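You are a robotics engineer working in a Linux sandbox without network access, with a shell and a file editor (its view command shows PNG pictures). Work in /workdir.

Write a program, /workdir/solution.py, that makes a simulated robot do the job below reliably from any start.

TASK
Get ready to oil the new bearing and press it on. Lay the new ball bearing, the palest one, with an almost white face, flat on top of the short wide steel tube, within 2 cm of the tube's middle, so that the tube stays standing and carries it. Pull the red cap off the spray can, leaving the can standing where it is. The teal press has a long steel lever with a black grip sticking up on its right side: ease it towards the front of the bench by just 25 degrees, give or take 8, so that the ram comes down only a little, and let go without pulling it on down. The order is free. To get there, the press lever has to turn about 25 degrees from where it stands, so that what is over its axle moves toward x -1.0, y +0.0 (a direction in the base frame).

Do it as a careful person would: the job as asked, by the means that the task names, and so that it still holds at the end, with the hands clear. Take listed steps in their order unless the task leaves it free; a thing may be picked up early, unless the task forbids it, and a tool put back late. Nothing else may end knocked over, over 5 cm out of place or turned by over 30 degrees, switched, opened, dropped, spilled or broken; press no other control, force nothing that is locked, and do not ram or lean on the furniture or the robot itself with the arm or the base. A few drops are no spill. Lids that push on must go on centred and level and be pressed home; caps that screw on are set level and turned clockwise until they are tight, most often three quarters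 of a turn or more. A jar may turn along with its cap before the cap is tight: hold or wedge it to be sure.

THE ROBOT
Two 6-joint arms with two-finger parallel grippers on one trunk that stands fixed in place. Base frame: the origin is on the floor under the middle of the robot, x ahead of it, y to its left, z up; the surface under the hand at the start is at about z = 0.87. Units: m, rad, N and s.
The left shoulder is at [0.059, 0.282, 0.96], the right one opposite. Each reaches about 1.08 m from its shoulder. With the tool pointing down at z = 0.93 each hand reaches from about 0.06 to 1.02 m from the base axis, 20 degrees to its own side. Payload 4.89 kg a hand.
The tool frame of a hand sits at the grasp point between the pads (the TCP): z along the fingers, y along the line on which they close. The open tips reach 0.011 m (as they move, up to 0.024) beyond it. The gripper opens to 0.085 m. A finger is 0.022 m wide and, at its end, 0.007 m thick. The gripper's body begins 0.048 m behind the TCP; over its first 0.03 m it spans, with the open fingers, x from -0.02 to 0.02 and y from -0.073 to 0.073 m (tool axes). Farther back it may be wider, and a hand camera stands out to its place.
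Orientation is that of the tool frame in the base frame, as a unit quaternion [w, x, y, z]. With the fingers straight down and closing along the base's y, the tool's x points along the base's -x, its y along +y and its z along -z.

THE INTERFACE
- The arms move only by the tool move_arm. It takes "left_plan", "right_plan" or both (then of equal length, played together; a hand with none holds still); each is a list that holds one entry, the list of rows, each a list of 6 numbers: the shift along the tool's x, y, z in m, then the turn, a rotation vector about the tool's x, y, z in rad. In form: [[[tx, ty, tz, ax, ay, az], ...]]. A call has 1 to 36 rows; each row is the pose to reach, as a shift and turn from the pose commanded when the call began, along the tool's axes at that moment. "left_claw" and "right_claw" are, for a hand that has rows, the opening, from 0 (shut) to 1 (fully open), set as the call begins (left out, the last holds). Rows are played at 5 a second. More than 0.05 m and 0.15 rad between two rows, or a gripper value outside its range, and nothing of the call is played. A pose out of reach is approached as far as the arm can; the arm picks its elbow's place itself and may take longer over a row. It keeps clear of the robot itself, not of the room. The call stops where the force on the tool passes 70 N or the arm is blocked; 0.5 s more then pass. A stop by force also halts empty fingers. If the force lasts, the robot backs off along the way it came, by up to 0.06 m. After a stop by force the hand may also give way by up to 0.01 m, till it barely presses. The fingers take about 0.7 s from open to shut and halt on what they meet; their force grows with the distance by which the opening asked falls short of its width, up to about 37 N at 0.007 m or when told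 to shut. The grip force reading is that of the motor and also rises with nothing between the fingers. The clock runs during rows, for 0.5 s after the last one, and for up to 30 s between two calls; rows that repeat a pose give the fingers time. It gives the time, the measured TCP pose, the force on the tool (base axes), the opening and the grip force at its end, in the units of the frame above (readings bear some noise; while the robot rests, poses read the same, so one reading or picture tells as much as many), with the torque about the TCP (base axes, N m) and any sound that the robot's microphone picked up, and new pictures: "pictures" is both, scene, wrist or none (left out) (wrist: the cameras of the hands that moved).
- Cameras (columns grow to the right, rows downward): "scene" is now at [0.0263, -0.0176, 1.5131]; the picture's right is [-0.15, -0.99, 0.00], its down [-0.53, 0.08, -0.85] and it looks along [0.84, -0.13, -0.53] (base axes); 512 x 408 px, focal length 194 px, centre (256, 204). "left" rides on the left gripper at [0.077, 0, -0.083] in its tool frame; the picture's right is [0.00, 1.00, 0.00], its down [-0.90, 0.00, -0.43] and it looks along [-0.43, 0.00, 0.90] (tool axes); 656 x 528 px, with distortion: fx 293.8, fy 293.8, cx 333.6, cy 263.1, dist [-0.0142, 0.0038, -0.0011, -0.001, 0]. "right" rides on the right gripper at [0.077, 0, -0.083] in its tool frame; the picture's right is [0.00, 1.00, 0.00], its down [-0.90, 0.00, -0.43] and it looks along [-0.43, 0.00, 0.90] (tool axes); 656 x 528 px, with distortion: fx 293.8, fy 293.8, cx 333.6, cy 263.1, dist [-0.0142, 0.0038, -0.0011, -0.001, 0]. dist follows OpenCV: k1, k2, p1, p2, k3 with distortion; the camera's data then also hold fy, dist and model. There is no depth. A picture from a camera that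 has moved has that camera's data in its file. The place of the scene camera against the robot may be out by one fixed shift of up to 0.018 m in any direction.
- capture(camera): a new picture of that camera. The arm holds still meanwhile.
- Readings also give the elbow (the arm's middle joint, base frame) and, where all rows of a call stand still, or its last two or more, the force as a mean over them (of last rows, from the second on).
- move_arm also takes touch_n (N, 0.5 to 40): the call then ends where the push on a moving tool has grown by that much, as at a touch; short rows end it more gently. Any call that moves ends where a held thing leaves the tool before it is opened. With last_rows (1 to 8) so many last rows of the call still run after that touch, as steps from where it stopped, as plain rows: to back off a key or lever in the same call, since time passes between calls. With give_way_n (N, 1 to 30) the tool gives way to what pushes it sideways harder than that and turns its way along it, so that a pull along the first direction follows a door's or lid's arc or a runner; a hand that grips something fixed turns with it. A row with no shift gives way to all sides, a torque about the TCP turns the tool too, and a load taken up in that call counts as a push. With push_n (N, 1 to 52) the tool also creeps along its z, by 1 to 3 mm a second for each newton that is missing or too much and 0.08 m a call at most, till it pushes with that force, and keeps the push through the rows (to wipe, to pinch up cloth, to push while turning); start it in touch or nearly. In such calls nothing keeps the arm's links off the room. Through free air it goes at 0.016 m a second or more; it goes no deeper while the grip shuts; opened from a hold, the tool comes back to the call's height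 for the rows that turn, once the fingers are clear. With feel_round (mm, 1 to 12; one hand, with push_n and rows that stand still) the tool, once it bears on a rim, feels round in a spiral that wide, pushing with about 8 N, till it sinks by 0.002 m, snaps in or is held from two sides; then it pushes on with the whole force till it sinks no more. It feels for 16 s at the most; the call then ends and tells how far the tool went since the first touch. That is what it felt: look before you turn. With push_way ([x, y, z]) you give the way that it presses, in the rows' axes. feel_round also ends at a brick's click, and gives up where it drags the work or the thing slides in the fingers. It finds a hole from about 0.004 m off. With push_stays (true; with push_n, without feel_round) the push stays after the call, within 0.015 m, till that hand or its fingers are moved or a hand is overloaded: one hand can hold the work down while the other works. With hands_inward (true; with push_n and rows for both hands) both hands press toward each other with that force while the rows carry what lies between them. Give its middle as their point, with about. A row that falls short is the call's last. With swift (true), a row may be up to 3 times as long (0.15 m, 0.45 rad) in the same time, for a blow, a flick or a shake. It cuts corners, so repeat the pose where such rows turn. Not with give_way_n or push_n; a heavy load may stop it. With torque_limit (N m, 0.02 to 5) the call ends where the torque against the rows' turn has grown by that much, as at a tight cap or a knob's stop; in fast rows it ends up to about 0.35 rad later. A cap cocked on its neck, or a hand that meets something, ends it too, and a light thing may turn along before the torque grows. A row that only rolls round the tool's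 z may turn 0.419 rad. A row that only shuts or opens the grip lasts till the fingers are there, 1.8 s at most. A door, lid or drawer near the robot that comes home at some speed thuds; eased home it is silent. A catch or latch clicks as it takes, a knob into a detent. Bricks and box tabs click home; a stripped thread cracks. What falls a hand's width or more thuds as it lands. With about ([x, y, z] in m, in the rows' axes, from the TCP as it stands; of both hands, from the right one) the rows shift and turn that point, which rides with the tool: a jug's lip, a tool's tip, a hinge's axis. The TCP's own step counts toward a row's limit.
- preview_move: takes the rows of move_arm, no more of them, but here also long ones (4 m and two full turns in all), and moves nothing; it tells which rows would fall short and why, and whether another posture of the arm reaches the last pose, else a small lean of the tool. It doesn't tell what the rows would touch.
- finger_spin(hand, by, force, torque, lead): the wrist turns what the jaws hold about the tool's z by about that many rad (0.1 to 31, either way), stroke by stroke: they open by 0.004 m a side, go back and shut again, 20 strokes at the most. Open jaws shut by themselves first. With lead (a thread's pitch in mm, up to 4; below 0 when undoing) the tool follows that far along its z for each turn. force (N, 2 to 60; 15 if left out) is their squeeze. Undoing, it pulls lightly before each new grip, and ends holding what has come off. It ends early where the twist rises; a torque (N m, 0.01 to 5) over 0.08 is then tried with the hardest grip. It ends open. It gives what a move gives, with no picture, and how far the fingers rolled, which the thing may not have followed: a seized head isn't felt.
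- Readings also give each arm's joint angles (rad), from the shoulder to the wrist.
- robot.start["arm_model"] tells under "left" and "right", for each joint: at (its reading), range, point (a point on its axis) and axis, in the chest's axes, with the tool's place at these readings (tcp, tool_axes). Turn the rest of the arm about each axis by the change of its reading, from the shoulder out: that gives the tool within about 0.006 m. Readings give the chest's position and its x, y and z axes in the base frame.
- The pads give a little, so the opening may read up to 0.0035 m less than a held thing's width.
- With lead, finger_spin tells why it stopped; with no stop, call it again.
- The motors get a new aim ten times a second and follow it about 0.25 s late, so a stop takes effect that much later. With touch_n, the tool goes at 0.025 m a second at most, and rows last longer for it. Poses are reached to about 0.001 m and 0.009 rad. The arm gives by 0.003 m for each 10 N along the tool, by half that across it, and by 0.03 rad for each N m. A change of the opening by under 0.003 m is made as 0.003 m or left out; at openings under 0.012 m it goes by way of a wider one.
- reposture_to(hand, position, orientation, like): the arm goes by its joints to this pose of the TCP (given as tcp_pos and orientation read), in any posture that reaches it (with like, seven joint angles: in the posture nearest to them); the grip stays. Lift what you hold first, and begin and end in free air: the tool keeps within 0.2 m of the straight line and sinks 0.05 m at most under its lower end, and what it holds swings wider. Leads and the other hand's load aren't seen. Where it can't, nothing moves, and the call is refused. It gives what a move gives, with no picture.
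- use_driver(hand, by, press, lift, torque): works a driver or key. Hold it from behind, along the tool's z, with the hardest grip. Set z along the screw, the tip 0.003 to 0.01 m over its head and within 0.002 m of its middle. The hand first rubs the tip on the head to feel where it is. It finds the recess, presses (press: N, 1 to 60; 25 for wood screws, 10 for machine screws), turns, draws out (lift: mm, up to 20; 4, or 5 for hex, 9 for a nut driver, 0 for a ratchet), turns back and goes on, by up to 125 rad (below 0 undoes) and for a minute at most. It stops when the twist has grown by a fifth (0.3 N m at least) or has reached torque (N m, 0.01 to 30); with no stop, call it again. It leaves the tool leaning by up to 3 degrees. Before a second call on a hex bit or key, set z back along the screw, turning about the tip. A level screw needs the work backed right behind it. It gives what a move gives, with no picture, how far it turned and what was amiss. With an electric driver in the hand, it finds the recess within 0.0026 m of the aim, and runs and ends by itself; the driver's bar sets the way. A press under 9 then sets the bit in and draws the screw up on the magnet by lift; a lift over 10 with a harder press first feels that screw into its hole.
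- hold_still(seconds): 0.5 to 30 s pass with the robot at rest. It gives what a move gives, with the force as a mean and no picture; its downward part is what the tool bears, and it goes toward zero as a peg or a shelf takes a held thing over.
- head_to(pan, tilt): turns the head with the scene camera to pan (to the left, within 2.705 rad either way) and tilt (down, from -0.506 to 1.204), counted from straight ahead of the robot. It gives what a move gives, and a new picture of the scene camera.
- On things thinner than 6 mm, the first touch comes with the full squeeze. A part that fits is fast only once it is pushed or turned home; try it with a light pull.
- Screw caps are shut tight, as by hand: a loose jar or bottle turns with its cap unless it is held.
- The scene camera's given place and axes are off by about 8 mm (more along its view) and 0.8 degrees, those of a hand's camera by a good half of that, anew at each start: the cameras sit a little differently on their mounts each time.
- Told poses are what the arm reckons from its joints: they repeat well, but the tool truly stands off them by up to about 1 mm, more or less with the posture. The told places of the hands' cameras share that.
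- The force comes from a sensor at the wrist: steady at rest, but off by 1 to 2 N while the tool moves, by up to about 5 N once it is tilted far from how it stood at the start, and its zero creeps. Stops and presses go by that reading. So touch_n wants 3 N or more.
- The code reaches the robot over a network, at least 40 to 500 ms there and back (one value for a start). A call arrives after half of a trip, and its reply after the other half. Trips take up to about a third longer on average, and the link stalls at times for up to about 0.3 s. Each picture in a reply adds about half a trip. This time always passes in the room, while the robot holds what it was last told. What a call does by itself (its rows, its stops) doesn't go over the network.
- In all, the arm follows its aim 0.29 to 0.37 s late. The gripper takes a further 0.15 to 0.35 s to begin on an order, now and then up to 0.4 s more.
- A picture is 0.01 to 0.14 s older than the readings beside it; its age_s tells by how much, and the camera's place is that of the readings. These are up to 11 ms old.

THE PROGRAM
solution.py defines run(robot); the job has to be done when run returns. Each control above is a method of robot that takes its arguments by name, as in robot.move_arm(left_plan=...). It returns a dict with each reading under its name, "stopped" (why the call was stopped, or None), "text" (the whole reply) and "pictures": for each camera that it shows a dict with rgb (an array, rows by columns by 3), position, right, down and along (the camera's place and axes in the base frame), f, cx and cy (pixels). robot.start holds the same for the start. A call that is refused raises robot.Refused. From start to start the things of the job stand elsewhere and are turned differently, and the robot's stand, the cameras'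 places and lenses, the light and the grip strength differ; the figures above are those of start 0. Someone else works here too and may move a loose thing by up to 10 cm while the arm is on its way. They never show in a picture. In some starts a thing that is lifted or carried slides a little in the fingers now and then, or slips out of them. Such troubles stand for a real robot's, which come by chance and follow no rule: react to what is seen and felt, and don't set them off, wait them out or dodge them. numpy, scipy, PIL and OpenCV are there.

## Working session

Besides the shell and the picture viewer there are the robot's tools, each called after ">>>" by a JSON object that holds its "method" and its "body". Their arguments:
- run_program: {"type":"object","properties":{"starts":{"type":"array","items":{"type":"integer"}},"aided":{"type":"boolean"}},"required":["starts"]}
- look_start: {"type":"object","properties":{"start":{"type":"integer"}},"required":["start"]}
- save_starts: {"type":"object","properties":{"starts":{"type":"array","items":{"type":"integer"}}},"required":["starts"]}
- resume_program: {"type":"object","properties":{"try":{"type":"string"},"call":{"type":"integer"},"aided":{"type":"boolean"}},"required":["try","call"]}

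Start 0 reads:
time: 0.0
left_tcp_pos: [0.5128, 0.2819, 1.2306]
left_orientation: [0.001, 0.0, 1.0, 0.0]
left_ft_force: [0.0, 0.0, 0.0]
left_moment: [0.0, 0.0, 0.0]
left_finger_gap: 0.0852
left_grip_force: 0.2
left_joint angles: [0.009, -0.066, 0.0, 1.41, 1.344, 1.571, 0.009]
left_elbow: [0.032, 0.4129, 1.3842]
right_tcp_pos: [0.5131, -0.2822, 1.2296]
right_orientation: [0.0, 0.0, 1.0, 0.0]
right_ft_force: [0.0, 0.0, 0.0]
right_moment: [0.0, 0.0, 0.0]
right_finger_gap: 0.0852
right_grip_force: 0.0
right_joint angles: [0.009, -0.066, 0.0, 1.412, 1.346, 1.571, 0.009]
right_elbow: [0.0322, -0.4128, 1.3838]
chest position: [-0.0, 0.0, 0.9599]
chest axes: [[1.0, 0.0, 0.0], [0.0, 1.0, 0.0], [0.0, 0.0, 1.0]]
head pan, tilt: [-0.155, 0.562]
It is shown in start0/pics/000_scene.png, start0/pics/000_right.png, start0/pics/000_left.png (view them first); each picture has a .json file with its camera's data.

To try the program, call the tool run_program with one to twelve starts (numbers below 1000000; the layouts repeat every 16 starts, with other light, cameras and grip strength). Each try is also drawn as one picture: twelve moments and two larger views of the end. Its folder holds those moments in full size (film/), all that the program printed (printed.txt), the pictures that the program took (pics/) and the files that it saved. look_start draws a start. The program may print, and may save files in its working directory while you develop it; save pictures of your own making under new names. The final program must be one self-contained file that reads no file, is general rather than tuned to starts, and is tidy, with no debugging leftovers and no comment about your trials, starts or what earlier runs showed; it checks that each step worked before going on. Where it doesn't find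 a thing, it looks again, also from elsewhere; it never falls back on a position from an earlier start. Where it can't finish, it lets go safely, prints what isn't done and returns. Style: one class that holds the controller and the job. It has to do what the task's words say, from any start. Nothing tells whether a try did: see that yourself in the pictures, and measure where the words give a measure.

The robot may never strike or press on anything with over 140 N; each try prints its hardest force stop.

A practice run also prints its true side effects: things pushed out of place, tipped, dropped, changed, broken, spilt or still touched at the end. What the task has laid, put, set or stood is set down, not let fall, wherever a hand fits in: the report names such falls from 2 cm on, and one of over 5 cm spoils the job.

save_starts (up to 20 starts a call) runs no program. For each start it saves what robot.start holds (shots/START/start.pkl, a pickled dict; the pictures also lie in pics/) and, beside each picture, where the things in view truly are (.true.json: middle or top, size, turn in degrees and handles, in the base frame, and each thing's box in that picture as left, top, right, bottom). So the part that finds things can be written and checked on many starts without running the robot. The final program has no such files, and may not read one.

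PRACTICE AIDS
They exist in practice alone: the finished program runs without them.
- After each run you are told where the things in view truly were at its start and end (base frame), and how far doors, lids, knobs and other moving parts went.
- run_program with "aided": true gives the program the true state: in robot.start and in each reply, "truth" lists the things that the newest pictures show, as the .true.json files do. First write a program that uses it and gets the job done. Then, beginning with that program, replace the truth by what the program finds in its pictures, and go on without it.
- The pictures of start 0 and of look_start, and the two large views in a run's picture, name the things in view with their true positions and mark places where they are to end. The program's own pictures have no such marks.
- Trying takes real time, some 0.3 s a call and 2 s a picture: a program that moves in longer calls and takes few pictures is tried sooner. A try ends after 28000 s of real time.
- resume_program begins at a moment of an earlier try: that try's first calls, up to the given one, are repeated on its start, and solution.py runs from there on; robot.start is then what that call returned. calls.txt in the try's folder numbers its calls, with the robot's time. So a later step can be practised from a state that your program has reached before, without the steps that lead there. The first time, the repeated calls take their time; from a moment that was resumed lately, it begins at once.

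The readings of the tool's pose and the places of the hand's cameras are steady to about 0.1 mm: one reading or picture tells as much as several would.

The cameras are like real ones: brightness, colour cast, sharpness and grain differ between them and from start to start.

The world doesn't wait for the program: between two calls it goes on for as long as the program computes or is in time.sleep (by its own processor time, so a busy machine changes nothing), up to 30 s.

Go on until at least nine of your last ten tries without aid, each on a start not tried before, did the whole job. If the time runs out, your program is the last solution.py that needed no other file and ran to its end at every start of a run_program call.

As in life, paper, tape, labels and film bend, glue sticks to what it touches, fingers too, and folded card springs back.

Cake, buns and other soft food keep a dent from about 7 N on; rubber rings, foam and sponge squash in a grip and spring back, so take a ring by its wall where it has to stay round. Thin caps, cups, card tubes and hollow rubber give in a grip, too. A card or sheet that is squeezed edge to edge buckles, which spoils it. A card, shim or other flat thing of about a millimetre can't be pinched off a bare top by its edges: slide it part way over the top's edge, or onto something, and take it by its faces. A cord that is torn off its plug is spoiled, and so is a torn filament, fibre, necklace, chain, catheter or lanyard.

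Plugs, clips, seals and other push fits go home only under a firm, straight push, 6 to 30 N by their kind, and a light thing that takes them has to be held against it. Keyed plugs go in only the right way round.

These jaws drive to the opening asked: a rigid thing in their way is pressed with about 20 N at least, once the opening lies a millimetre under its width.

```bash
cd /workdir; ls -laR . | head -50; for f in start0/pics/*.json; do echo $f; cat $f; echo; done; nproc; free -g; python3 -c "import cv2, scipy, numpy; print(cv2.__version__, scipy.__version__, numpy.__version__)"; pip list 2>/dev/null
```

```text
.:
total 16
drwxr-xr-x  4 agent agent 4096 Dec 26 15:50 .
drwxr-xr-x 22 root  root  4096 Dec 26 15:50 ..
drwxr-xr-x  2 agent agent 4096 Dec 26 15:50 pics
drwxr-xr-x  3 agent agent 4096 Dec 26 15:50 start0

./pics:
total 8
drwxr-xr-x 2 agent agent 4096 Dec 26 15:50 .
drwxr-xr-x 4 agent agent 4096 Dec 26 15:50 ..

./start0:
total 12
drwxr-xr-x 3 agent agent 4096 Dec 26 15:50 .
drwxr-xr-x 4 agent agent 4096 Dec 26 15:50 ..
drwxr-xr-x 2 agent agent 4096 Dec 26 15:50 pics

./start0/pics:
total 1320
drwxr-xr-x 2 agent agent   4096 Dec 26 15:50 .
drwxr-xr-x 3 agent agent   4096 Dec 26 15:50 ..
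-rw-r--r-- 1 agent agent    275 Jan  1  1970 000_left.json
-rw-r--r-- 1 agent agent 540155 Jan  1  1970 000_left.png
-rw-r--r-- 1 agent agent    275 Jan  1  1970 000_right.json
-rw-r--r-- 1 agent agent 472094 Jan  1  1970 000_right.png
-rw-r--r-- 1 agent agent    200 Jan  1  1970 000_scene.json
-rw-r--r-- 1 agent agent 312738 Jan  1  1970 000_scene.png
start0/pics/000_left.json
{"position": [0.4369, 0.2823, 1.3139], "right": [-0.0002, 1.0, -0.0021], "down": [0.9015, 0.001, 0.4329], "along": [0.4329, -0.0018, -0.9015], "f": 293.8, "cx": 333.6, "cy": 263.1, "fy": 293.8, "dist": [-0.0142, 0.0038, -0.0011, -0.001, 0], "model": "radial", "age_s": 0.129}
start0/pics/000_right.json
{"position": [0.4361, -0.2815, 1.3131], "right": [0.0007, 1.0, -0.0009], "down": [0.9019, -0.0002, 0.432], "along": [0.432, -0.0011, -0.9019], "f": 293.8, "cx": 333.6, "cy": 263.1, "fy": 293.8, "dist": [-0.0142, 0.0038, -0.0011, -0.001, 0], "model": "radial", "age_s": 0.109}
start0/pics/000_scene.json
{"position": [0.0263, -0.0176, 1.5131], "right": [-0.1548, -0.9879, 0.0], "down": [-0.5258, 0.0824, -0.8466], "along": [0.8364, -0.1311, -0.5322], "f": 193.5, "cx": 256.0, "cy": 204.0, "age_s": 0.112}
2
               total        used        free      shared  buff/cache   available
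Mem:               3           0           3           0           0           3
Swap:              0           0           0
4.12.0 1.16.1 2.3.5
```

View /workdir/start0/pics/000_scene.png

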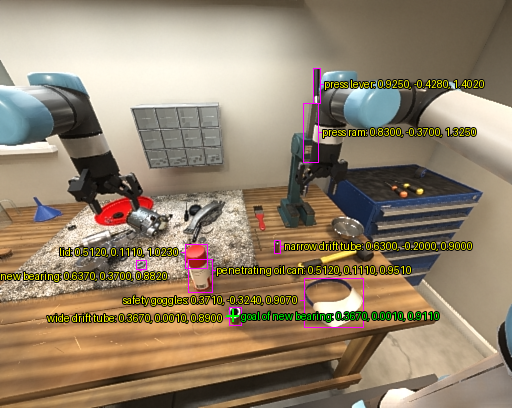

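View /workdir/start0/pics/000_right.png

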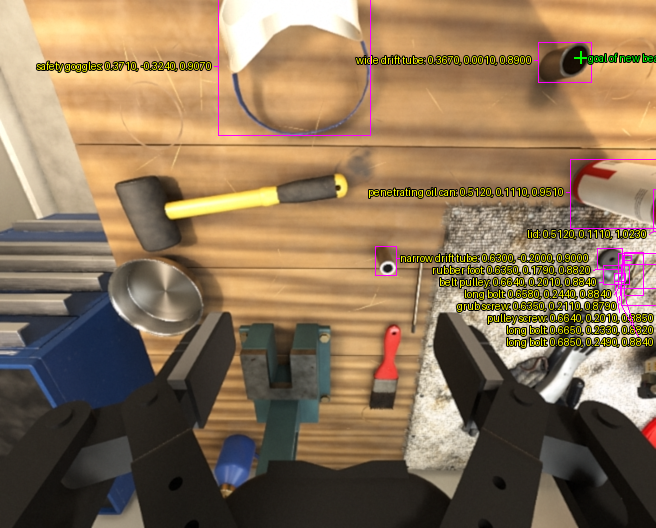

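View /workdir/start0/pics/000_left.png

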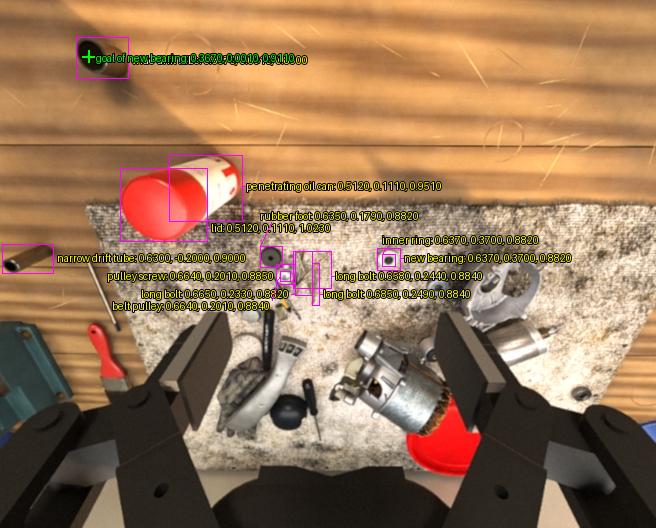

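>>> {"method": "save_starts", "body": {"starts": [0,1,2,3,4,5,6,7,8,9,10,11,12,13,14,15]}}

```text
shots/0: start.pkl, pics/000_scene.true.json, pics/000_right.true.json, pics/000_left.true.json
shots/1: start.pkl, pics/000_scene.true.json, pics/000_right.true.json, pics/000_left.true.json
shots/2: start.pkl, pics/000_scene.true.json, pics/000_right.true.json, pics/000_left.true.json
shots/3: start.pkl, pics/000_scene.true.json, pics/000_right.true.json, pics/000_left.true.json
shots/4: start.pkl, pics/000_scene.true.json, pics/000_right.true.json, pics/000_left.true.json
shots/5: start.pkl, pics/000_scene.true.json, pics/000_right.true.json, pics/000_left.true.json
shots/6: start.pkl, pics/000_scene.true.json, pics/000_right.true.json, pics/000_left.true.json
shots/7: start.pkl, pics/000_scene.true.json, pics/000_right.true.json, pics/000_left.true.json
shots/8: start.pkl, pics/000_scene.true.json, pics/000_right.true.json, pics/000_left.true.json
shots/9: start.pkl, pics/000_scene.true.json, pics/000_right.true.json, pics/000_left.true.json
shots/10: start.pkl, pics/000_scene.true.json, pics/000_right.true.json, pics/000_left.true.json
shots/11: start.pkl, pics/000_scene.true.json, pics/000_right.true.json, pics/000_left.true.json
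shots/12: start.pkl, pics/000_scene.true.json, pics/000_right.true.json, pics/000_left.true.json
shots/13: start.pkl, pics/000_scene.true.json, pics/000_right.true.json, pics/000_left.true.json
shots/14: start.pkl, pics/000_scene.true.json, pics/000_right.true.json, pics/000_left.true.json
shots/15: start.pkl, pics/000_scene.true.json, pics/000_right.true.json, pics/000_left.true.json
```

```bash
cd /workdir; ls -R shots/0; for f in shots/0/pics/*.true.json; do echo $f; cat $f; echo; done; python3 -c "
import pickle
s=pickle.load(open('shots/0/start.pkl','rb'))
for k,v in s.items():
    if k=='pictures':
        for c,p in v.items(): print(c,{a:(b if a!='rgb' else b.shape) for a,b in p.items()})
    else: print(k,':',v)
"
```

```text
shots/0:
pics
start.pkl

shots/0/pics:
000_left.json
000_left.png
000_left.true.json
000_right.json
000_right.png
000_right.true.json
000_scene.json
000_scene.png
000_scene.true.json
shots/0/pics/000_left.true.json
{"time_s": 0.0, "things": [{"name": "new bearing", "centre": [0.637, 0.37, 0.882], "size": [0.035, 0.035, 0.011], "yaw": -120.0, "tilt": 0, "foot_top_z": [0.877, 0.888], "box": [377, 248, 400, 270]}, {"name": "wide drift tube", "centre": [0.367, 0.001, 0.89], "size": [0.034, 0.034, 0.04], "yaw": 18.0, "tilt": 0, "foot_top_z": [0.87, 0.91], "box": [76, 37, 128, 78]}, {"name": "penetrating oil can", "centre": [0.512, 0.111, 0.951], "size": [0.066, 0.066, 0.162], "yaw": 146.0, "tilt": 0, "foot_top_z": [0.87, 1.031], "box": [169, 155, 242, 221]}, {"name": "press lever", "centre": [0.925, -0.428, 1.402], "handles": [[0.962, -0.428, 1.505]], "moves": "turns", "axis": [0.0, -1.0, 0.0], "pivot": [0.876, -0.428, 1.268], "now": 0.0, "shut_open": [0.0, 190.0]}, {"name": "lid", "centre": [0.512, 0.111, 1.023], "size": [0.066, 0.066, 0.046],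 "yaw": 146.0, "tilt": 0, "foot_top_z": [1.0, 1.046], "box": [120, 168, 207, 241]}, {"name": "press ram", "centre": [0.83, -0.37, 1.325], "moves": "slides", "axis": [0.0, 0.0, -1.0], "now": 0.0, "shut_open": [0.0, 0.112]}, {"name": "narrow drift tube", "centre": [0.63, -0.2, 0.9], "size": [0.023, 0.023, 0.06], "yaw": -90.0, "tilt": 0, "foot_top_z": [0.87, 0.93], "box": [2, 244, 53, 273]}, {"name": "safety goggles", "centre": [0.371, -0.324, 0.907], "size": [0.164, 0.159, 0.076], "yaw": -78.0, "tilt": 1, "foot_top_z": [0.869, 0.946]}, {"name": "long bolt", "centre": [0.658, 0.244, 0.884], "size": [0.008, 0.008, 0.085], "yaw": 131.0, "tilt": 95, "foot_top_z": [0.877, 0.892], "box": [293, 251, 331, 288]}, {"name": "grub screw", "centre": [0.635, 0.211, 0.879], "size": [0.005, 0.005, 0.008], "yaw": 131.0, "tilt": 90, "foot_top_z": [0.877, 0.882]}, {"name": "inner ring", "centre": [0.637, 0.37, 0.882], "moves": "turns", "axis": [0.0, 0.0, 1.0], "pivot": [0.637, 0.37, 0.877], "now": 0.0, "shut_open": [0.0, 360.0], "box": [382, 254, 395, 266]}, {"name": "pulley screw", "centre": [0.664, 0.201, 0.885], "size": [0.016, 0.016, 0.014], "yaw": -90.0, "tilt": 0, "foot_top_z": [0.878, 0.893], "box": [280, 271, 290, 281]}, {"name": "long bolt", "centre": [0.665, 0.233, 0.882], "size": [0.008, 0.008, 0.085], "yaw": 13.0, "tilt": 86, "foot_top_z": [0.875, 0.889], "box": [295, 251, 312, 295]}, {"name": "rubber foot", "centre": [0.635, 0.179, 0.882], "size": [0.035, 0.035, 0.01], "yaw": -90.0, "tilt": 0, "foot_top_z": [0.877, 0.887], "box": [260, 246, 282, 267]}, {"name": "belt pulley", "centre": [0.664, 0.201, 0.884], "size": [0.029, 0.029, 0.015], "yaw": -90.0, "tilt": 0, "foot_top_z": [0.877, 0.892], "box": [276, 264, 295, 284]}, {"name": "long bolt", "centre": [0.685, 0.249, 0.884], "size":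 [0.008, 0.008, 0.085], "yaw": -3.0, "tilt": 83, "foot_top_z": [0.875, 0.892], "box": [312, 263, 319, 305]}]}
shots/0/pics/000_right.true.json
{"time_s": 0.0, "things": [{"name": "new bearing", "centre": [0.637, 0.37, 0.882], "size": [0.035, 0.035, 0.011], "yaw": -120.0, "tilt": 0, "foot_top_z": [0.877, 0.888]}, {"name": "wide drift tube", "centre": [0.367, 0.001, 0.89], "size": [0.034, 0.034, 0.04], "yaw": 18.0, "tilt": 0, "foot_top_z": [0.87, 0.91], "box": [538, 42, 591, 82]}, {"name": "penetrating oil can", "centre": [0.512, 0.111, 0.951], "size": [0.066, 0.066, 0.162], "yaw": 146.0, "tilt": 0, "foot_top_z": [0.87, 1.031], "box": [570, 159, 667, 228]}, {"name": "press lever", "centre": [0.925, -0.428, 1.402], "handles": [[0.962, -0.428, 1.505]], "moves": "turns", "axis": [0.0, -1.0, 0.0], "pivot": [0.876, -0.428, 1.268], "now": 0.0, "shut_open": [0.0, 190.0]}, {"name": "lid", "centre": [0.512, 0.111, 1.023], "size": [0.066, 0.066, 0.046], "yaw": 146.0, "tilt": 0, "foot_top_z": [1.0, 1.046], "box": [653, 189, 667, 231]}, {"name": "press ram", "centre": [0.83, -0.37, 1.325], "moves": "slides", "axis": [0.0, 0.0, -1.0], "now": 0.0, "shut_open": [0.0, 0.112]}, {"name": "narrow drift tube", "centre": [0.63, -0.2, 0.9], "size": [0.023, 0.023, 0.06], "yaw": -90.0, "tilt": 0, "foot_top_z": [0.87, 0.93], "box": [375, 246, 396, 275]}, {"name": "safety goggles", "centre": [0.371, -0.324, 0.907], "size": [0.164, 0.159, 0.076], "yaw": -78.0, "tilt": 1, "foot_top_z": [0.869, 0.946], "box": [218, -7, 370, 135]}, {"name": "long bolt", "centre": [0.658, 0.244, 0.884], "size": [0.008, 0.008, 0.085], "yaw": 131.0, "tilt": 95, "foot_top_z": [0.877, 0.892], "box": [618, 253, 667, 288]}, {"name": "grub screw", "centre": [0.635, 0.211, 0.879], "size": [0.005, 0.005, 0.008], "yaw": 131.0, "tilt":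 90, "foot_top_z": [0.877, 0.882], "box": [623, 255, 631, 260]}, {"name": "inner ring", "centre": [0.637, 0.37, 0.882], "moves": "turns", "axis": [0.0, 0.0, 1.0], "pivot": [0.637, 0.37, 0.877], "now": 0.0, "shut_open": [0.0, 360.0]}, {"name": "pulley screw", "centre": [0.664, 0.201, 0.885], "size": [0.016, 0.016, 0.014], "yaw": -90.0, "tilt": 0, "foot_top_z": [0.878, 0.893], "box": [614, 273, 625, 281]}, {"name": "long bolt", "centre": [0.665, 0.233, 0.882], "size": [0.008, 0.008, 0.085], "yaw": 13.0, "tilt": 86, "foot_top_z": [0.875, 0.889], "box": [624, 252, 643, 295]}, {"name": "rubber foot", "centre": [0.635, 0.179, 0.882], "size": [0.035, 0.035, 0.01], "yaw": -90.0, "tilt": 0, "foot_top_z": [0.877, 0.887], "box": [597, 248, 622, 269]}, {"name": "belt pulley", "centre": [0.664, 0.201, 0.884], "size": [0.029, 0.029, 0.015], "yaw": -90.0, "tilt": 0, "foot_top_z": [0.877, 0.892], "box": [603, 265, 629, 284]}, {"name": "long bolt", "centre": [0.685, 0.249, 0.884], "size": [0.008, 0.008, 0.085], "yaw": -3.0, "tilt": 83, "foot_top_z": [0.875, 0.892], "box": [621, 264, 656, 305]}]}
shots/0/pics/000_scene.true.json
{"time_s": 0.0, "things": [{"name": "new bearing", "centre": [0.637, 0.37, 0.882], "size": [0.035, 0.035, 0.011], "yaw": -120.0, "tilt": 0, "foot_top_z": [0.877, 0.888], "box": [136, 260, 146, 269]}, {"name": "wide drift tube", "centre": [0.367, 0.001, 0.89], "size": [0.034, 0.034, 0.04], "yaw": 18.0, "tilt": 0, "foot_top_z": [0.87, 0.91], "box": [229, 307, 241, 325]}, {"name": "penetrating oil can", "centre": [0.512, 0.111, 0.951], "size": [0.066, 0.066, 0.162], "yaw": 146.0, "tilt": 0, "foot_top_z": [0.87, 1.031], "box": [188, 259, 212, 292]}, {"name": "press lever", "centre": [0.925, -0.428, 1.402], "handles": [[0.962, -0.428, 1.505]], "moves": "turns", "axis":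 [0.0, -1.0, 0.0], "pivot": [0.876, -0.428, 1.268], "now": 0.0, "shut_open": [0.0, 190.0], "box": [313, 68, 320, 103]}, {"name": "lid", "centre": [0.512, 0.111, 1.023], "size": [0.066, 0.066, 0.046], "yaw": 146.0, "tilt": 0, "foot_top_z": [1.0, 1.046], "box": [185, 244, 207, 268]}, {"name": "press ram", "centre": [0.83, -0.37, 1.325], "moves": "slides", "axis": [0.0, 0.0, -1.0], "now": 0.0, "shut_open": [0.0, 0.112], "box": [303, 103, 318, 162]}, {"name": "narrow drift tube", "centre": [0.63, -0.2, 0.9], "size": [0.023, 0.023, 0.06], "yaw": -90.0, "tilt": 0, "foot_top_z": [0.87, 0.93], "box": [274, 240, 280, 253]}, {"name": "safety goggles", "centre": [0.371, -0.324, 0.907], "size": [0.164, 0.159, 0.076], "yaw": -78.0, "tilt": 1, "foot_top_z": [0.869, 0.946], "box": [304, 278, 363, 327]}, {"name": "long bolt", "centre": [0.658, 0.244, 0.884], "size": [0.008, 0.008, 0.085], "yaw": 131.0, "tilt": 95, "foot_top_z": [0.877, 0.892]}, {"name": "grub screw", "centre": [0.635, 0.211, 0.879], "size": [0.005, 0.005, 0.008], "yaw": 131.0, "tilt": 90, "foot_top_z": [0.877, 0.882]}, {"name": "inner ring", "centre": [0.637, 0.37, 0.882], "moves": "turns", "axis": [0.0, 0.0, 1.0], "pivot": [0.637, 0.37, 0.877], "now": 0.0, "shut_open": [0.0, 360.0]}, {"name": "pulley screw", "centre": [0.664, 0.201, 0.885], "size": [0.016, 0.016, 0.014], "yaw": -90.0, "tilt": 0, "foot_top_z": [0.878, 0.893]}, {"name": "long bolt", "centre": [0.665, 0.233, 0.882], "size": [0.008, 0.008, 0.085], "yaw": 13.0, "tilt": 86, "foot_top_z": [0.875, 0.889]}, {"name": "rubber foot", "centre": [0.635, 0.179, 0.882], "size": [0.035, 0.035, 0.01], "yaw": -90.0, "tilt": 0, "foot_top_z": [0.877, 0.887]}, {"name": "belt pulley", "centre": [0.664, 0.201, 0.884], "size": [0.029, 0.029, 0.015], "yaw": -90.0, "tilt": 0, "foot_top_z":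 [0.877, 0.892]}, {"name": "long bolt", "centre": [0.685, 0.249, 0.884], "size": [0.008, 0.008, 0.085], "yaw": -3.0, "tilt": 83, "foot_top_z": [0.875, 0.892]}]}
stopped : None
text : time: 0.0
left_tcp_pos: [0.5128, 0.2819, 1.2306]
left_orientation: [0.001, 0.0, 1.0, 0.0]
left_ft_force: [0.0, 0.0, 0.0]
left_moment: [0.0, 0.0, 0.0]
left_finger_gap: 0.0852
left_grip_force: 0.2
left_joint angles: [0.009, -0.066, 0.0, 1.41, 1.344, 1.571, 0.009]
left_elbow: [0.032, 0.4129, 1.3842]
right_tcp_pos: [0.5131, -0.2822, 1.2296]
right_orientation: [0.0, 0.0, 1.0, 0.0]
right_ft_force: [0.0, 0.0, 0.0]
right_moment: [0.0, 0.0, 0.0]
right_finger_gap: 0.0852
right_grip_force: 0.0
right_joint angles: [0.009, -0.066, 0.0, 1.412, 1.346, 1.571, 0.009]
right_elbow: [0.0322, -0.4128, 1.3838]
chest position: [-0.0, 0.0, 0.9599]
chest axes: [[1.0, 0.0, 0.0], [0.0, 1.0, 0.0], [0.0, 0.0, 1.0]]
head pan, tilt: [-0.155, 0.562]
time : 0.0
left_tcp_pos : [0.5128, 0.2819, 1.2306]
left_orientation : [0.001, 0.0, 1.0, 0.0]
left_ft_force : [0.0, 0.0, 0.0]
left_moment : [0.0, 0.0, 0.0]
left_finger_gap : 0.0852
left_grip_force : 0.2
left_joint angles : [0.009, -0.066, 0.0, 1.41, 1.344, 1.571, 0.009]
left_elbow : [0.032, 0.4129, 1.3842]
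right_tcp_pos : [0.5131, -0.2822, 1.2296]
right_orientation : [0.0, 0.0, 1.0, 0.0]
right_ft_force : [0.0, 0.0, 0.0]
right_moment : [0.0, 0.0, 0.0]
right_finger_gap : 0.0852
right_grip_force : 0.0
right_joint angles : [0.009, -0.066, 0.0, 1.412, 1.346, 1.571, 0.009]
right_elbow : [0.0322, -0.4128, 1.3838]
chest position : [-0.0, 0.0, 0.9599]
chest axes : [[1.0, 0.0, 0.0], [0.0, 1.0, 0.0], [0.0, 0.0, 1.0]]
head pan, tilt : [-0.155, 0.562]
scene {'position': array([ 0.0263, -0.0176,  1.5131]), 'right': array([-0.1548, -0.9879,  0.    ]), 'down': array([-0.5258,  0.0824, -0.8466]), 'along': array([ 0.8364, -0.1311, -0.5322]), 'f': 193.5, 'cx': 256.0, 'cy': 204.0, 'age_s': 0.112, 'rgb': (408, 512, 3)}
right {'position': array([ 0.4361, -0.2815,  1.3131]), 'right': array([ 7.e-04,  1.e+00, -9.e-04]), 'down': array([ 9.019e-01, -2.000e-04,  4.320e-01]), 'along': array([ 0.432 , -0.0011, -0.9019]), 'f': 293.8, 'cx': 333.6, 'cy': 263.1, 'fy': 293.8, 'dist': array([-0.0142,  0.0038, -0.0011, -0.001 ,  0.    ]), 'model': 'radial', 'age_s': 0.109, 'rgb': (528, 656, 3)}
left {'position': array([0.4369, 0.2823, 1.3139]), 'right': array([-2.0e-04,  1.0e+00, -2.1e-03]), 'down': array([0.9015, 0.001 , 0.4329]), 'along': array([ 0.4329, -0.0018, -0.9015]), 'f': 293.8, 'cx': 333.6, 'cy': 263.1, 'fy': 293.8, 'dist': array([-0.0142,  0.0038, -0.0011, -0.001 ,  0.    ]), 'model': 'radial', 'age_s': 0.129, 'rgb': (528, 656, 3)}
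arm_model : {'left': {'at': [0.0082, -0.0665, 0.0, 1.40988, 1.3446, 1.56992, 0.00838], 'range': [[-2.96706, 2.96706], [-1.65806, 1.95477], [0.0, 0.0], [0.03491, 2.86234], [-1.15192, 4.76475], [-2.96706, 2.96706], [-3.05433, 3.05433]], 'point': [[0.06, 0.42, 0.0], [0.0589, 0.282, 0.0], [0.0589, 0.282, 0.0], [0.0317, 0.4132, 0.4241], [0.4136, 0.4101, 0.5125], [0.4125, 0.2831, 0.5125], [0.5127, 0.2822, 0.4126]], 'axis': [[0.0, 0.0, -1.0], [0.0081, 1.0, 0.0], [0.0, 0.0, 0.0], [0.0081, 1.0, 0.0], [-0.0081, -1.0, 0.0], [1.0, -0.0081, 0.0012], [-0.0012, 0.0008, 1.0]], 'slides': [False, False, False, False, False, False, False], 'tcp': [0.5128, 0.2821, 0.2706], 'tool_axes': [[-1.0, -0.0002, -0.0012], [-0.0002, 1.0, -0.0008], [0.0012, -0.0008, -1.0]]}, 'right': {'at': [0.00855, -0.06597, 0.0, 1.41197, 1.34635, 1.57062, 0.00908], 'range': [[-2.96706, 2.96706], [-1.65806, 1.95477], [0.0, 0.0], [0.03491, 2.86234], [-1.15192, 4.76475], [-2.96706, 2.96706], [-3.05433, 3.05433]], 'point': [[0.06, -0.42, 0.0], [0.0588, -0.282, 0.0], [0.0588, -0.282, 0.0], [0.0319, -0.4132, 0.4241], [0.414, -0.41, 0.5115], [0.4129, -0.283, 0.5115], [0.513, -0.2821, 0.4115]], 'axis': [[0.0, 0.0, 1.0], [-0.0085, 1.0, 0.0], [0.0, 0.0, 0.0], [-0.0085, 1.0, 0.0], [0.0085, -1.0, 0.0], [-1.0, -0.0085, -0.0004], [0.0004, 0.0002, -1.0]], 'slides': [False, False, False, False, False, False, False], 'tcp': [0.513, -0.2821, 0.2695], 'tool_axes': [[-1.0, 0.0005, -0.0004], [0.0005, 1.0, 0.0002], [0.0004, 0.0002, -1.0]]}}
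```

```bash
cd /workdir; mkdir -p dev; cat > dev/summ.py <<'E'
import json,pickle,sys
import numpy as np
for i in map(int,sys.argv[1:]):
    s=pickle.load(open(f'shots/{i}/start.pkl','rb'))
    th={}
    for c in ['scene','left','right']:
        for t in json.load(open(f'shots/{i}/pics/000_{c}.true.json'))['things']:
            th.setdefault(t['name'],t)
    print('==',i,s['left_tcp_pos'],s['right_tcp_pos'],s['head pan, tilt'],s['chest position'], [ (c,s['pictures'][c]['f']) for c in s['pictures']])
    for n,t in th.items():
        if n in('new bearing','wide drift tube','penetrating oil can','lid','narrow drift tube','safety goggles'):
            print('  ',n,t['centre'],t['size'],t['foot_top_z'],t['yaw'],t['tilt'])
        elif n=='press lever': print('  ',n,t['handles'],t['pivot'],t['axis'],t['now'])
    print('   others',[n for n in th if n not in ('new bearing','wide drift tube','penetrating oil can','lid','narrow drift tube','safety goggles','press lever')])
E
python3 dev/summ.py $(seq 0 15)
python3 - <<'E'
import cv2,numpy as np
for k in range(2):
    ims=[cv2.imread(f'/workdir/shots/{i}/pics/000_scene.png') for i in range(k*8,k*8+8)]
    ims=[cv2.resize(i,(512,408)) for i in ims]
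    cv2.imwrite(f'/workdir/dev/sc{k}.png',np.vstack([np.hstack(ims[:4]),np.hstack(ims[4:])]))
E
```

```text
== 0 [0.5128, 0.2819, 1.2306] [0.5131, -0.2822, 1.2296] [-0.155, 0.562] [-0.0, 0.0, 0.9599] [('scene', 193.5), ('right', 293.8), ('left', 293.8)]
   new bearing [0.637, 0.37, 0.882] [0.035, 0.035, 0.011] [0.877, 0.888] -120.0 0
   wide drift tube [0.367, 0.001, 0.89] [0.034, 0.034, 0.04] [0.87, 0.91] 18.0 0
   penetrating oil can [0.512, 0.111, 0.951] [0.066, 0.066, 0.162] [0.87, 1.031] 146.0 0
   press lever [[0.962, -0.428, 1.505]] [0.876, -0.428, 1.268] [0.0, -1.0, 0.0] 0.0
   lid [0.512, 0.111, 1.023] [0.066, 0.066, 0.046] [1.0, 1.046] 146.0 0
   narrow drift tube [0.63, -0.2, 0.9] [0.023, 0.023, 0.06] [0.87, 0.93] -90.0 0
   safety goggles [0.371, -0.324, 0.907] [0.164, 0.159, 0.076] [0.869, 0.946] -78.0 1
   others ['press ram', 'long bolt', 'grub screw', 'inner ring', 'pulley screw', 'rubber foot', 'belt pulley']
== 1 [0.5128, 0.282, 1.2291] [0.5132, -0.2818, 1.2293] [-0.068, 0.606] [0.0, -0.0001, 0.9599] [('scene', 227.8), ('right', 293.8), ('left', 293.8)]
   new bearing [0.587, 0.42, 0.882] [0.035, 0.035, 0.011] [0.877, 0.888] -120.0 0
   wide drift tube [0.292, -0.06, 0.89] [0.034, 0.034, 0.04] [0.87, 0.91] -175.0 0
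   penetrating oil can [0.348, 0.095, 0.951] [0.066, 0.066, 0.162] [0.87, 1.031] 58.0 0
   press lever [[0.912, -0.378, 1.505]] [0.826, -0.378, 1.268] [0.0, -1.0, 0.0] 0.0
   lid [0.348, 0.095, 1.023] [0.066, 0.066, 0.046] [1.0, 1.046] 58.0 0
   narrow drift tube [0.58, -0.15, 0.9] [0.023, 0.023, 0.06] [0.87, 0.93] -90.0 0
   others ['press ram', 'pulley screw', 'long bolt', 'rubber foot', 'belt pulley', 'short screw', 'short driver bit']
== 2 [0.5131, 0.2816, 1.2297] [0.5122, -0.2818, 1.2296] [-0.115, 0.593] [-0.0001, -0.0001, 0.96] [('scene', 234.3), ('right', 293.8), ('left', 293.8)]
   new bearing [0.587, 0.37, 0.882] [0.035, 0.035, 0.011] [0.877, 0.888] -120.0 0
   wide drift tube [0.357, 0.034, 0.89] [0.034, 0.034, 0.04] [0.87, 0.91] -10.0 0
   penetrating oil can [0.393, -0.043, 0.951] [0.066, 0.066, 0.162] [0.87, 1.031] 66.0 0
   press lever [[0.912, -0.428, 1.505]] [0.826, -0.428, 1.268] [0.0, -1.0, 0.0] 0.0
   lid [0.393, -0.043, 1.023] [0.066, 0.066, 0.046] [1.0, 1.046] 66.0 0
   narrow drift tube [0.58, -0.2, 0.9] [0.023, 0.023, 0.06] [0.87, 0.93] -90.0 0
   others ['press ram', 'long bolt', 'pulley screw', 'grub screw', 'inner ring', 'belt pulley', 'rubber foot']
== 3 [0.5127, 0.2821, 1.2298] [0.5129, -0.282, 1.2289] [-0.087, 0.642] [-0.0002, 0.0, 0.9601] [('scene', 208.7), ('right', 293.8), ('left', 293.8)]
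   new bearing [0.587, 0.42, 0.882] [0.035, 0.035, 0.011] [0.877, 0.888] -120.0 0
   wide drift tube [0.28, -0.008, 0.89] [0.034, 0.034, 0.04] [0.87, 0.91] 141.0 0
   penetrating oil can [0.448, 0.006, 0.951] [0.066, 0.066, 0.162] [0.87, 1.031] -50.0 0
   press lever [[0.912, -0.378, 1.505]] [0.826, -0.378, 1.268] [0.0, -1.0, 0.0] 0.0
   lid [0.448, 0.006, 1.023] [0.066, 0.066, 0.046] [1.0, 1.046] -50.0 0
   narrow drift tube [0.58, -0.15, 0.9] [0.023, 0.023, 0.06] [0.87, 0.93] -90.0 0
   others ['press ram', 'pulley screw', 'long bolt', 'rubber foot', 'belt pulley', 'short screw', 'short driver bit']
== 4 [0.5124, 0.2822, 1.2295] [0.5119, -0.2814, 1.2292] [-0.117, 0.646] [-0.0001, -0.0002, 0.96] [('scene', 207.7), ('right', 293.8), ('left', 293.8)]
   new bearing [0.587, 0.37, 0.882] [0.035, 0.035, 0.011] [0.877, 0.888] -120.0 0
   wide drift tube [0.283, -0.072, 0.89] [0.034, 0.034, 0.04] [0.87, 0.91] -50.0 0
   penetrating oil can [0.438, 0.111, 0.951] [0.066, 0.066, 0.162] [0.87, 1.031] 81.0 0
   press lever [[0.912, -0.428, 1.505]] [0.826, -0.428, 1.268] [0.0, -1.0, 0.0] 0.0
   lid [0.438, 0.111, 1.023] [0.066, 0.066, 0.046] [1.0, 1.046] 81.0 0
   narrow drift tube [0.58, -0.2, 0.9] [0.023, 0.023, 0.06] [0.87, 0.93] -90.0 0
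   others ['press ram', 'long bolt', 'pulley screw', 'grub screw', 'inner ring', 'belt pulley', 'rubber foot']
== 5 [0.5124, 0.2819, 1.2293] [0.5129, -0.2819, 1.2291] [-0.052, 0.672] [-0.0001, -0.0001, 0.9601] [('scene', 195.6), ('right', 293.8), ('left', 293.8)]
   new bearing [0.587, 0.37, 0.882] [0.035, 0.035, 0.011] [0.877, 0.888] -120.0 0
   wide drift tube [0.438, 0.0, 0.89] [0.034, 0.034, 0.04] [0.87, 0.91] -163.0 0
   penetrating oil can [0.268, -0.03, 0.951] [0.066, 0.066, 0.162] [0.87, 1.031] 178.0 0
   press lever [[0.912, -0.428, 1.505]] [0.826, -0.428, 1.268] [0.0, -1.0, 0.0] 0.0
   narrow drift tube [0.58, -0.2, 0.9] [0.023, 0.023, 0.06] [0.87, 0.93] -90.0 0
   others ['press ram', 'long bolt', 'pulley screw', 'grub screw', 'inner ring', 'belt pulley', 'rubber foot', 'short screw']
== 6 [0.5132, 0.2824, 1.2297] [0.513, -0.2821, 1.2291] [-0.066, 0.522] [0.0, 0.0001, 0.9602] [('scene', 251.7), ('right', 293.8), ('left', 293.8)]
   new bearing [0.637, 0.37, 0.882] [0.035, 0.035, 0.011] [0.877, 0.888] -120.0 0
   wide drift tube [0.468, -0.143, 0.89] [0.034, 0.034, 0.04] [0.87, 0.91] -27.0 0
   penetrating oil can [0.475, 0.064, 0.951] [0.066, 0.066, 0.162] [0.87, 1.031] -29.0 0
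   press lever [[0.962, -0.428, 1.505]] [0.876, -0.428, 1.268] [0.0, -1.0, 0.0] 0.0
   lid [0.475, 0.064, 1.023] [0.066, 0.066, 0.046] [1.0, 1.046] -29.0 0
   narrow drift tube [0.63, -0.2, 0.9] [0.023, 0.023, 0.06] [0.87, 0.93] -90.0 0
   safety goggles [0.371, -0.324, 0.907] [0.164, 0.159, 0.076] [0.869, 0.946] -78.0 1
   others ['press ram', 'long bolt', 'grub screw', 'inner ring', 'pulley screw', 'rubber foot', 'belt pulley']
== 7 [0.5128, 0.2818, 1.2294] [0.5129, -0.2821, 1.2299] [-0.154, 0.644] [-0.0001, 0.0001, 0.96] [('scene', 208.1), ('right', 293.8), ('left', 293.8)]
   new bearing [0.587, 0.37, 0.882] [0.035, 0.035, 0.011] [0.877, 0.888] -120.0 0
   wide drift tube [0.255, -0.097, 0.89] [0.034, 0.034, 0.04] [0.87, 0.91] 138.0 0
   penetrating oil can [0.437, -0.063, 0.951] [0.066, 0.066, 0.162] [0.87, 1.031] 15.0 0
   press lever [[0.912, -0.428, 1.505]] [0.826, -0.428, 1.268] [0.0, -1.0, 0.0] 0.0
   lid [0.437, -0.063, 1.023] [0.066, 0.066, 0.046] [1.0, 1.046] 15.0 0
   narrow drift tube [0.58, -0.2, 0.9] [0.023, 0.023, 0.06] [0.87, 0.93] -90.0 0
   others ['press ram', 'long bolt', 'pulley screw', 'grub screw', 'inner ring', 'belt pulley', 'rubber foot']
== 8 [0.5119, 0.2824, 1.2292] [0.5124, -0.2819, 1.2293] [-0.042, 0.571] [-0.0, 0.0001, 0.9601] [('scene', 247.7), ('right', 293.8), ('left', 293.8)]
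   new bearing [0.587, 0.42, 0.882] [0.035, 0.035, 0.011] [0.877, 0.888] -120.0 0
   wide drift tube [0.47, -0.042, 0.89] [0.034, 0.034, 0.04] [0.87, 0.91] 92.0 0
   penetrating oil can [0.374, -0.033, 0.951] [0.066, 0.066, 0.162] [0.87, 1.031] 32.0 0
   press lever [[0.912, -0.378, 1.505]] [0.826, -0.378, 1.268] [0.0, -1.0, 0.0] 0.0
   lid [0.374, -0.033, 1.023] [0.066, 0.066, 0.046] [1.0, 1.046] 32.0 0
   narrow drift tube [0.58, -0.15, 0.9] [0.023, 0.023, 0.06] [0.87, 0.93] -90.0 0
   others ['press ram', 'pulley screw', 'long bolt', 'rubber foot', 'belt pulley', 'short screw', 'short driver bit']
== 9 [0.5126, 0.2823, 1.2295] [0.5124, -0.2822, 1.2293] [0.017, 0.623] [-0.0, -0.0001, 0.96] [('scene', 197.7), ('right', 293.8), ('left', 293.8)]
   new bearing [0.587, 0.42, 0.882] [0.035, 0.035, 0.011] [0.877, 0.888] -120.0 0
   wide drift tube [0.288, 0.026, 0.89] [0.034, 0.034, 0.04] [0.87, 0.91] 104.0 0
   penetrating oil can [0.422, -0.049, 0.951] [0.066, 0.066, 0.162] [0.87, 1.031] 3.0 0
   press lever [[0.912, -0.378, 1.505]] [0.826, -0.378, 1.268] [0.0, -1.0, 0.0] 0.0
   lid [0.422, -0.049, 1.023] [0.066, 0.066, 0.046] [1.0, 1.046] 3.0 0
   narrow drift tube [0.58, -0.15, 0.9] [0.023, 0.023, 0.06] [0.87, 0.93] -90.0 0
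   others ['press ram', 'pulley screw', 'long bolt', 'rubber foot', 'belt pulley', 'short screw', 'short driver bit']
== 10 [0.5125, 0.2823, 1.2288] [0.5123, -0.2819, 1.2298] [-0.119, 0.62] [-0.0002, -0.0001, 0.96] [('scene', 220.6), ('right', 293.8), ('left', 293.8)]
   new bearing [0.587, 0.37, 0.882] [0.035, 0.035, 0.011] [0.877, 0.888] -120.0 0
   wide drift tube [0.314, -0.036, 0.89] [0.034, 0.034, 0.04] [0.87, 0.91] 34.0 0
   penetrating oil can [0.361, 0.056, 0.951] [0.066, 0.066, 0.162] [0.87, 1.031] -173.0 0
   press lever [[0.912, -0.428, 1.505]] [0.826, -0.428, 1.268] [0.0, -1.0, 0.0] 0.0
   lid [0.361, 0.056, 1.023] [0.066, 0.066, 0.046] [1.0, 1.046] -173.0 0
   narrow drift tube [0.58, -0.2, 0.9] [0.023, 0.023, 0.06] [0.87, 0.93] -90.0 0
   others ['press ram', 'long bolt', 'pulley screw', 'grub screw', 'inner ring', 'belt pulley', 'rubber foot']
== 11 [0.5127, 0.282, 1.2294] [0.5124, -0.2815, 1.2292] [-0.009, 0.625] [0.0001, 0.0, 0.96] [('scene', 217.7), ('right', 293.8), ('left', 293.8)]
   new bearing [0.587, 0.42, 0.882] [0.035, 0.035, 0.011] [0.877, 0.888] -120.0 0
   wide drift tube [0.411, -0.083, 0.89] [0.034, 0.034, 0.04] [0.87, 0.91] -119.0 0
   penetrating oil can [0.343, 0.016, 0.951] [0.066, 0.066, 0.162] [0.87, 1.031] -121.0 0
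   press lever [[0.912, -0.378, 1.505]] [0.826, -0.378, 1.268] [0.0, -1.0, 0.0] 0.0
   narrow drift tube [0.58, -0.15, 0.9] [0.023, 0.023, 0.06] [0.87, 0.93] -90.0 0
   lid [0.343, 0.016, 1.023] [0.066, 0.066, 0.046] [1.0, 1.046] -121.0 0
   others ['press ram', 'pulley screw', 'long bolt', 'rubber foot', 'belt pulley', 'short screw', 'short driver bit']
== 12 [0.5124, 0.2821, 1.2299] [0.5124, -0.2819, 1.2296] [-0.058, 0.637] [-0.0001, 0.0002, 0.96] [('scene', 197.9), ('right', 293.8), ('left', 293.8)]
   new bearing [0.587, 0.42, 0.882] [0.035, 0.035, 0.011] [0.877, 0.888] -120.0 0
   wide drift tube [0.284, -0.071, 0.89] [0.034, 0.034, 0.04] [0.87, 0.91] 60.0 0
   penetrating oil can [0.287, 0.059, 0.951] [0.066, 0.066, 0.162] [0.87, 1.031] -113.0 0
   press lever [[0.912, -0.378, 1.505]] [0.826, -0.378, 1.268] [0.0, -1.0, 0.0] 0.0
   narrow drift tube [0.58, -0.15, 0.9] [0.023, 0.023, 0.06] [0.87, 0.93] -90.0 0
   lid [0.287, 0.059, 1.023] [0.066, 0.066, 0.046] [1.0, 1.046] -113.0 0
   others ['press ram', 'pulley screw', 'long bolt', 'rubber foot', 'belt pulley', 'short screw', 'short driver bit']
== 13 [0.5127, 0.2819, 1.2297] [0.5127, -0.282, 1.2295] [-0.068, 0.618] [-0.0001, 0.0002, 0.96] [('scene', 221.6), ('right', 293.8), ('left', 293.8)]
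   new bearing [0.587, 0.37, 0.882] [0.035, 0.035, 0.011] [0.877, 0.888] -120.0 0
   wide drift tube [0.445, 0.038, 0.89] [0.034, 0.034, 0.04] [0.87, 0.91] -71.0 0
   penetrating oil can [0.338, -0.078, 0.951] [0.066, 0.066, 0.162] [0.87, 1.031] -26.0 0
   press lever [[0.912, -0.428, 1.505]] [0.826, -0.428, 1.268] [0.0, -1.0, 0.0] 0.0
   lid [0.338, -0.078, 1.023] [0.066, 0.066, 0.046] [1.0, 1.046] -26.0 0
   narrow drift tube [0.58, -0.2, 0.9] [0.023, 0.023, 0.06] [0.87, 0.93] -90.0 0
   others ['press ram', 'long bolt', 'pulley screw', 'grub screw', 'inner ring', 'belt pulley', 'rubber foot']
== 14 [0.5126, 0.2823, 1.2296] [0.5128, -0.2818, 1.2292] [-0.117, 0.592] [-0.0, 0.0001, 0.9601] [('scene', 210.7), ('right', 293.8), ('left', 293.8)]
   new bearing [0.587, 0.32, 0.882] [0.035, 0.035, 0.011] [0.877, 0.888] -120.0 0
   wide drift tube [0.447, -0.169, 0.89] [0.034, 0.034, 0.04] [0.87, 0.91] -75.0 0
   penetrating oil can [0.435, -0.082, 0.951] [0.066, 0.066, 0.162] [0.87, 1.031] 46.0 0
   press lever [[0.912, -0.478, 1.505]] [0.826, -0.478, 1.268] [0.0, -1.0, 0.0] 0.0
   lid [0.435, -0.082, 1.023] [0.066, 0.066, 0.046] [1.0, 1.046] 46.0 0
   narrow drift tube [0.58, -0.25, 0.9] [0.023, 0.023, 0.06] [0.87, 0.93] -90.0 0
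   others ['inner ring', 'long bolt', 'grub screw', 'pulley screw', 'belt pulley', 'rubber foot', 'short screw']
== 15 [0.5126, 0.282, 1.2296] [0.5129, -0.2821, 1.2298] [-0.089, 0.595] [-0.0001, 0.0001, 0.9601] [('scene', 196.1), ('right', 293.8), ('left', 293.8)]
   new bearing [0.637, 0.37, 0.882] [0.035, 0.035, 0.011] [0.877, 0.888] -120.0 0
   wide drift tube [0.412, -0.139, 0.89] [0.034, 0.034, 0.04] [0.87, 0.91] -136.0 0
   penetrating oil can [0.359, 0.066, 0.951] [0.066, 0.066, 0.162] [0.87, 1.031] 67.0 0
   press lever [[0.962, -0.428, 1.505]] [0.876, -0.428, 1.268] [0.0, -1.0, 0.0] 0.0
   lid [0.359, 0.066, 1.023] [0.066, 0.066, 0.046] [1.0, 1.046] 67.0 0
   narrow drift tube [0.63, -0.2, 0.9] [0.023, 0.023, 0.06] [0.87, 0.93] -90.0 0
   safety goggles [0.371, -0.324, 0.907] [0.164, 0.159, 0.076] [0.869, 0.946] -78.0 1
   others ['press ram', 'long bolt', 'grub screw', 'inner ring', 'pulley screw', 'rubber foot', 'belt pulley']
```

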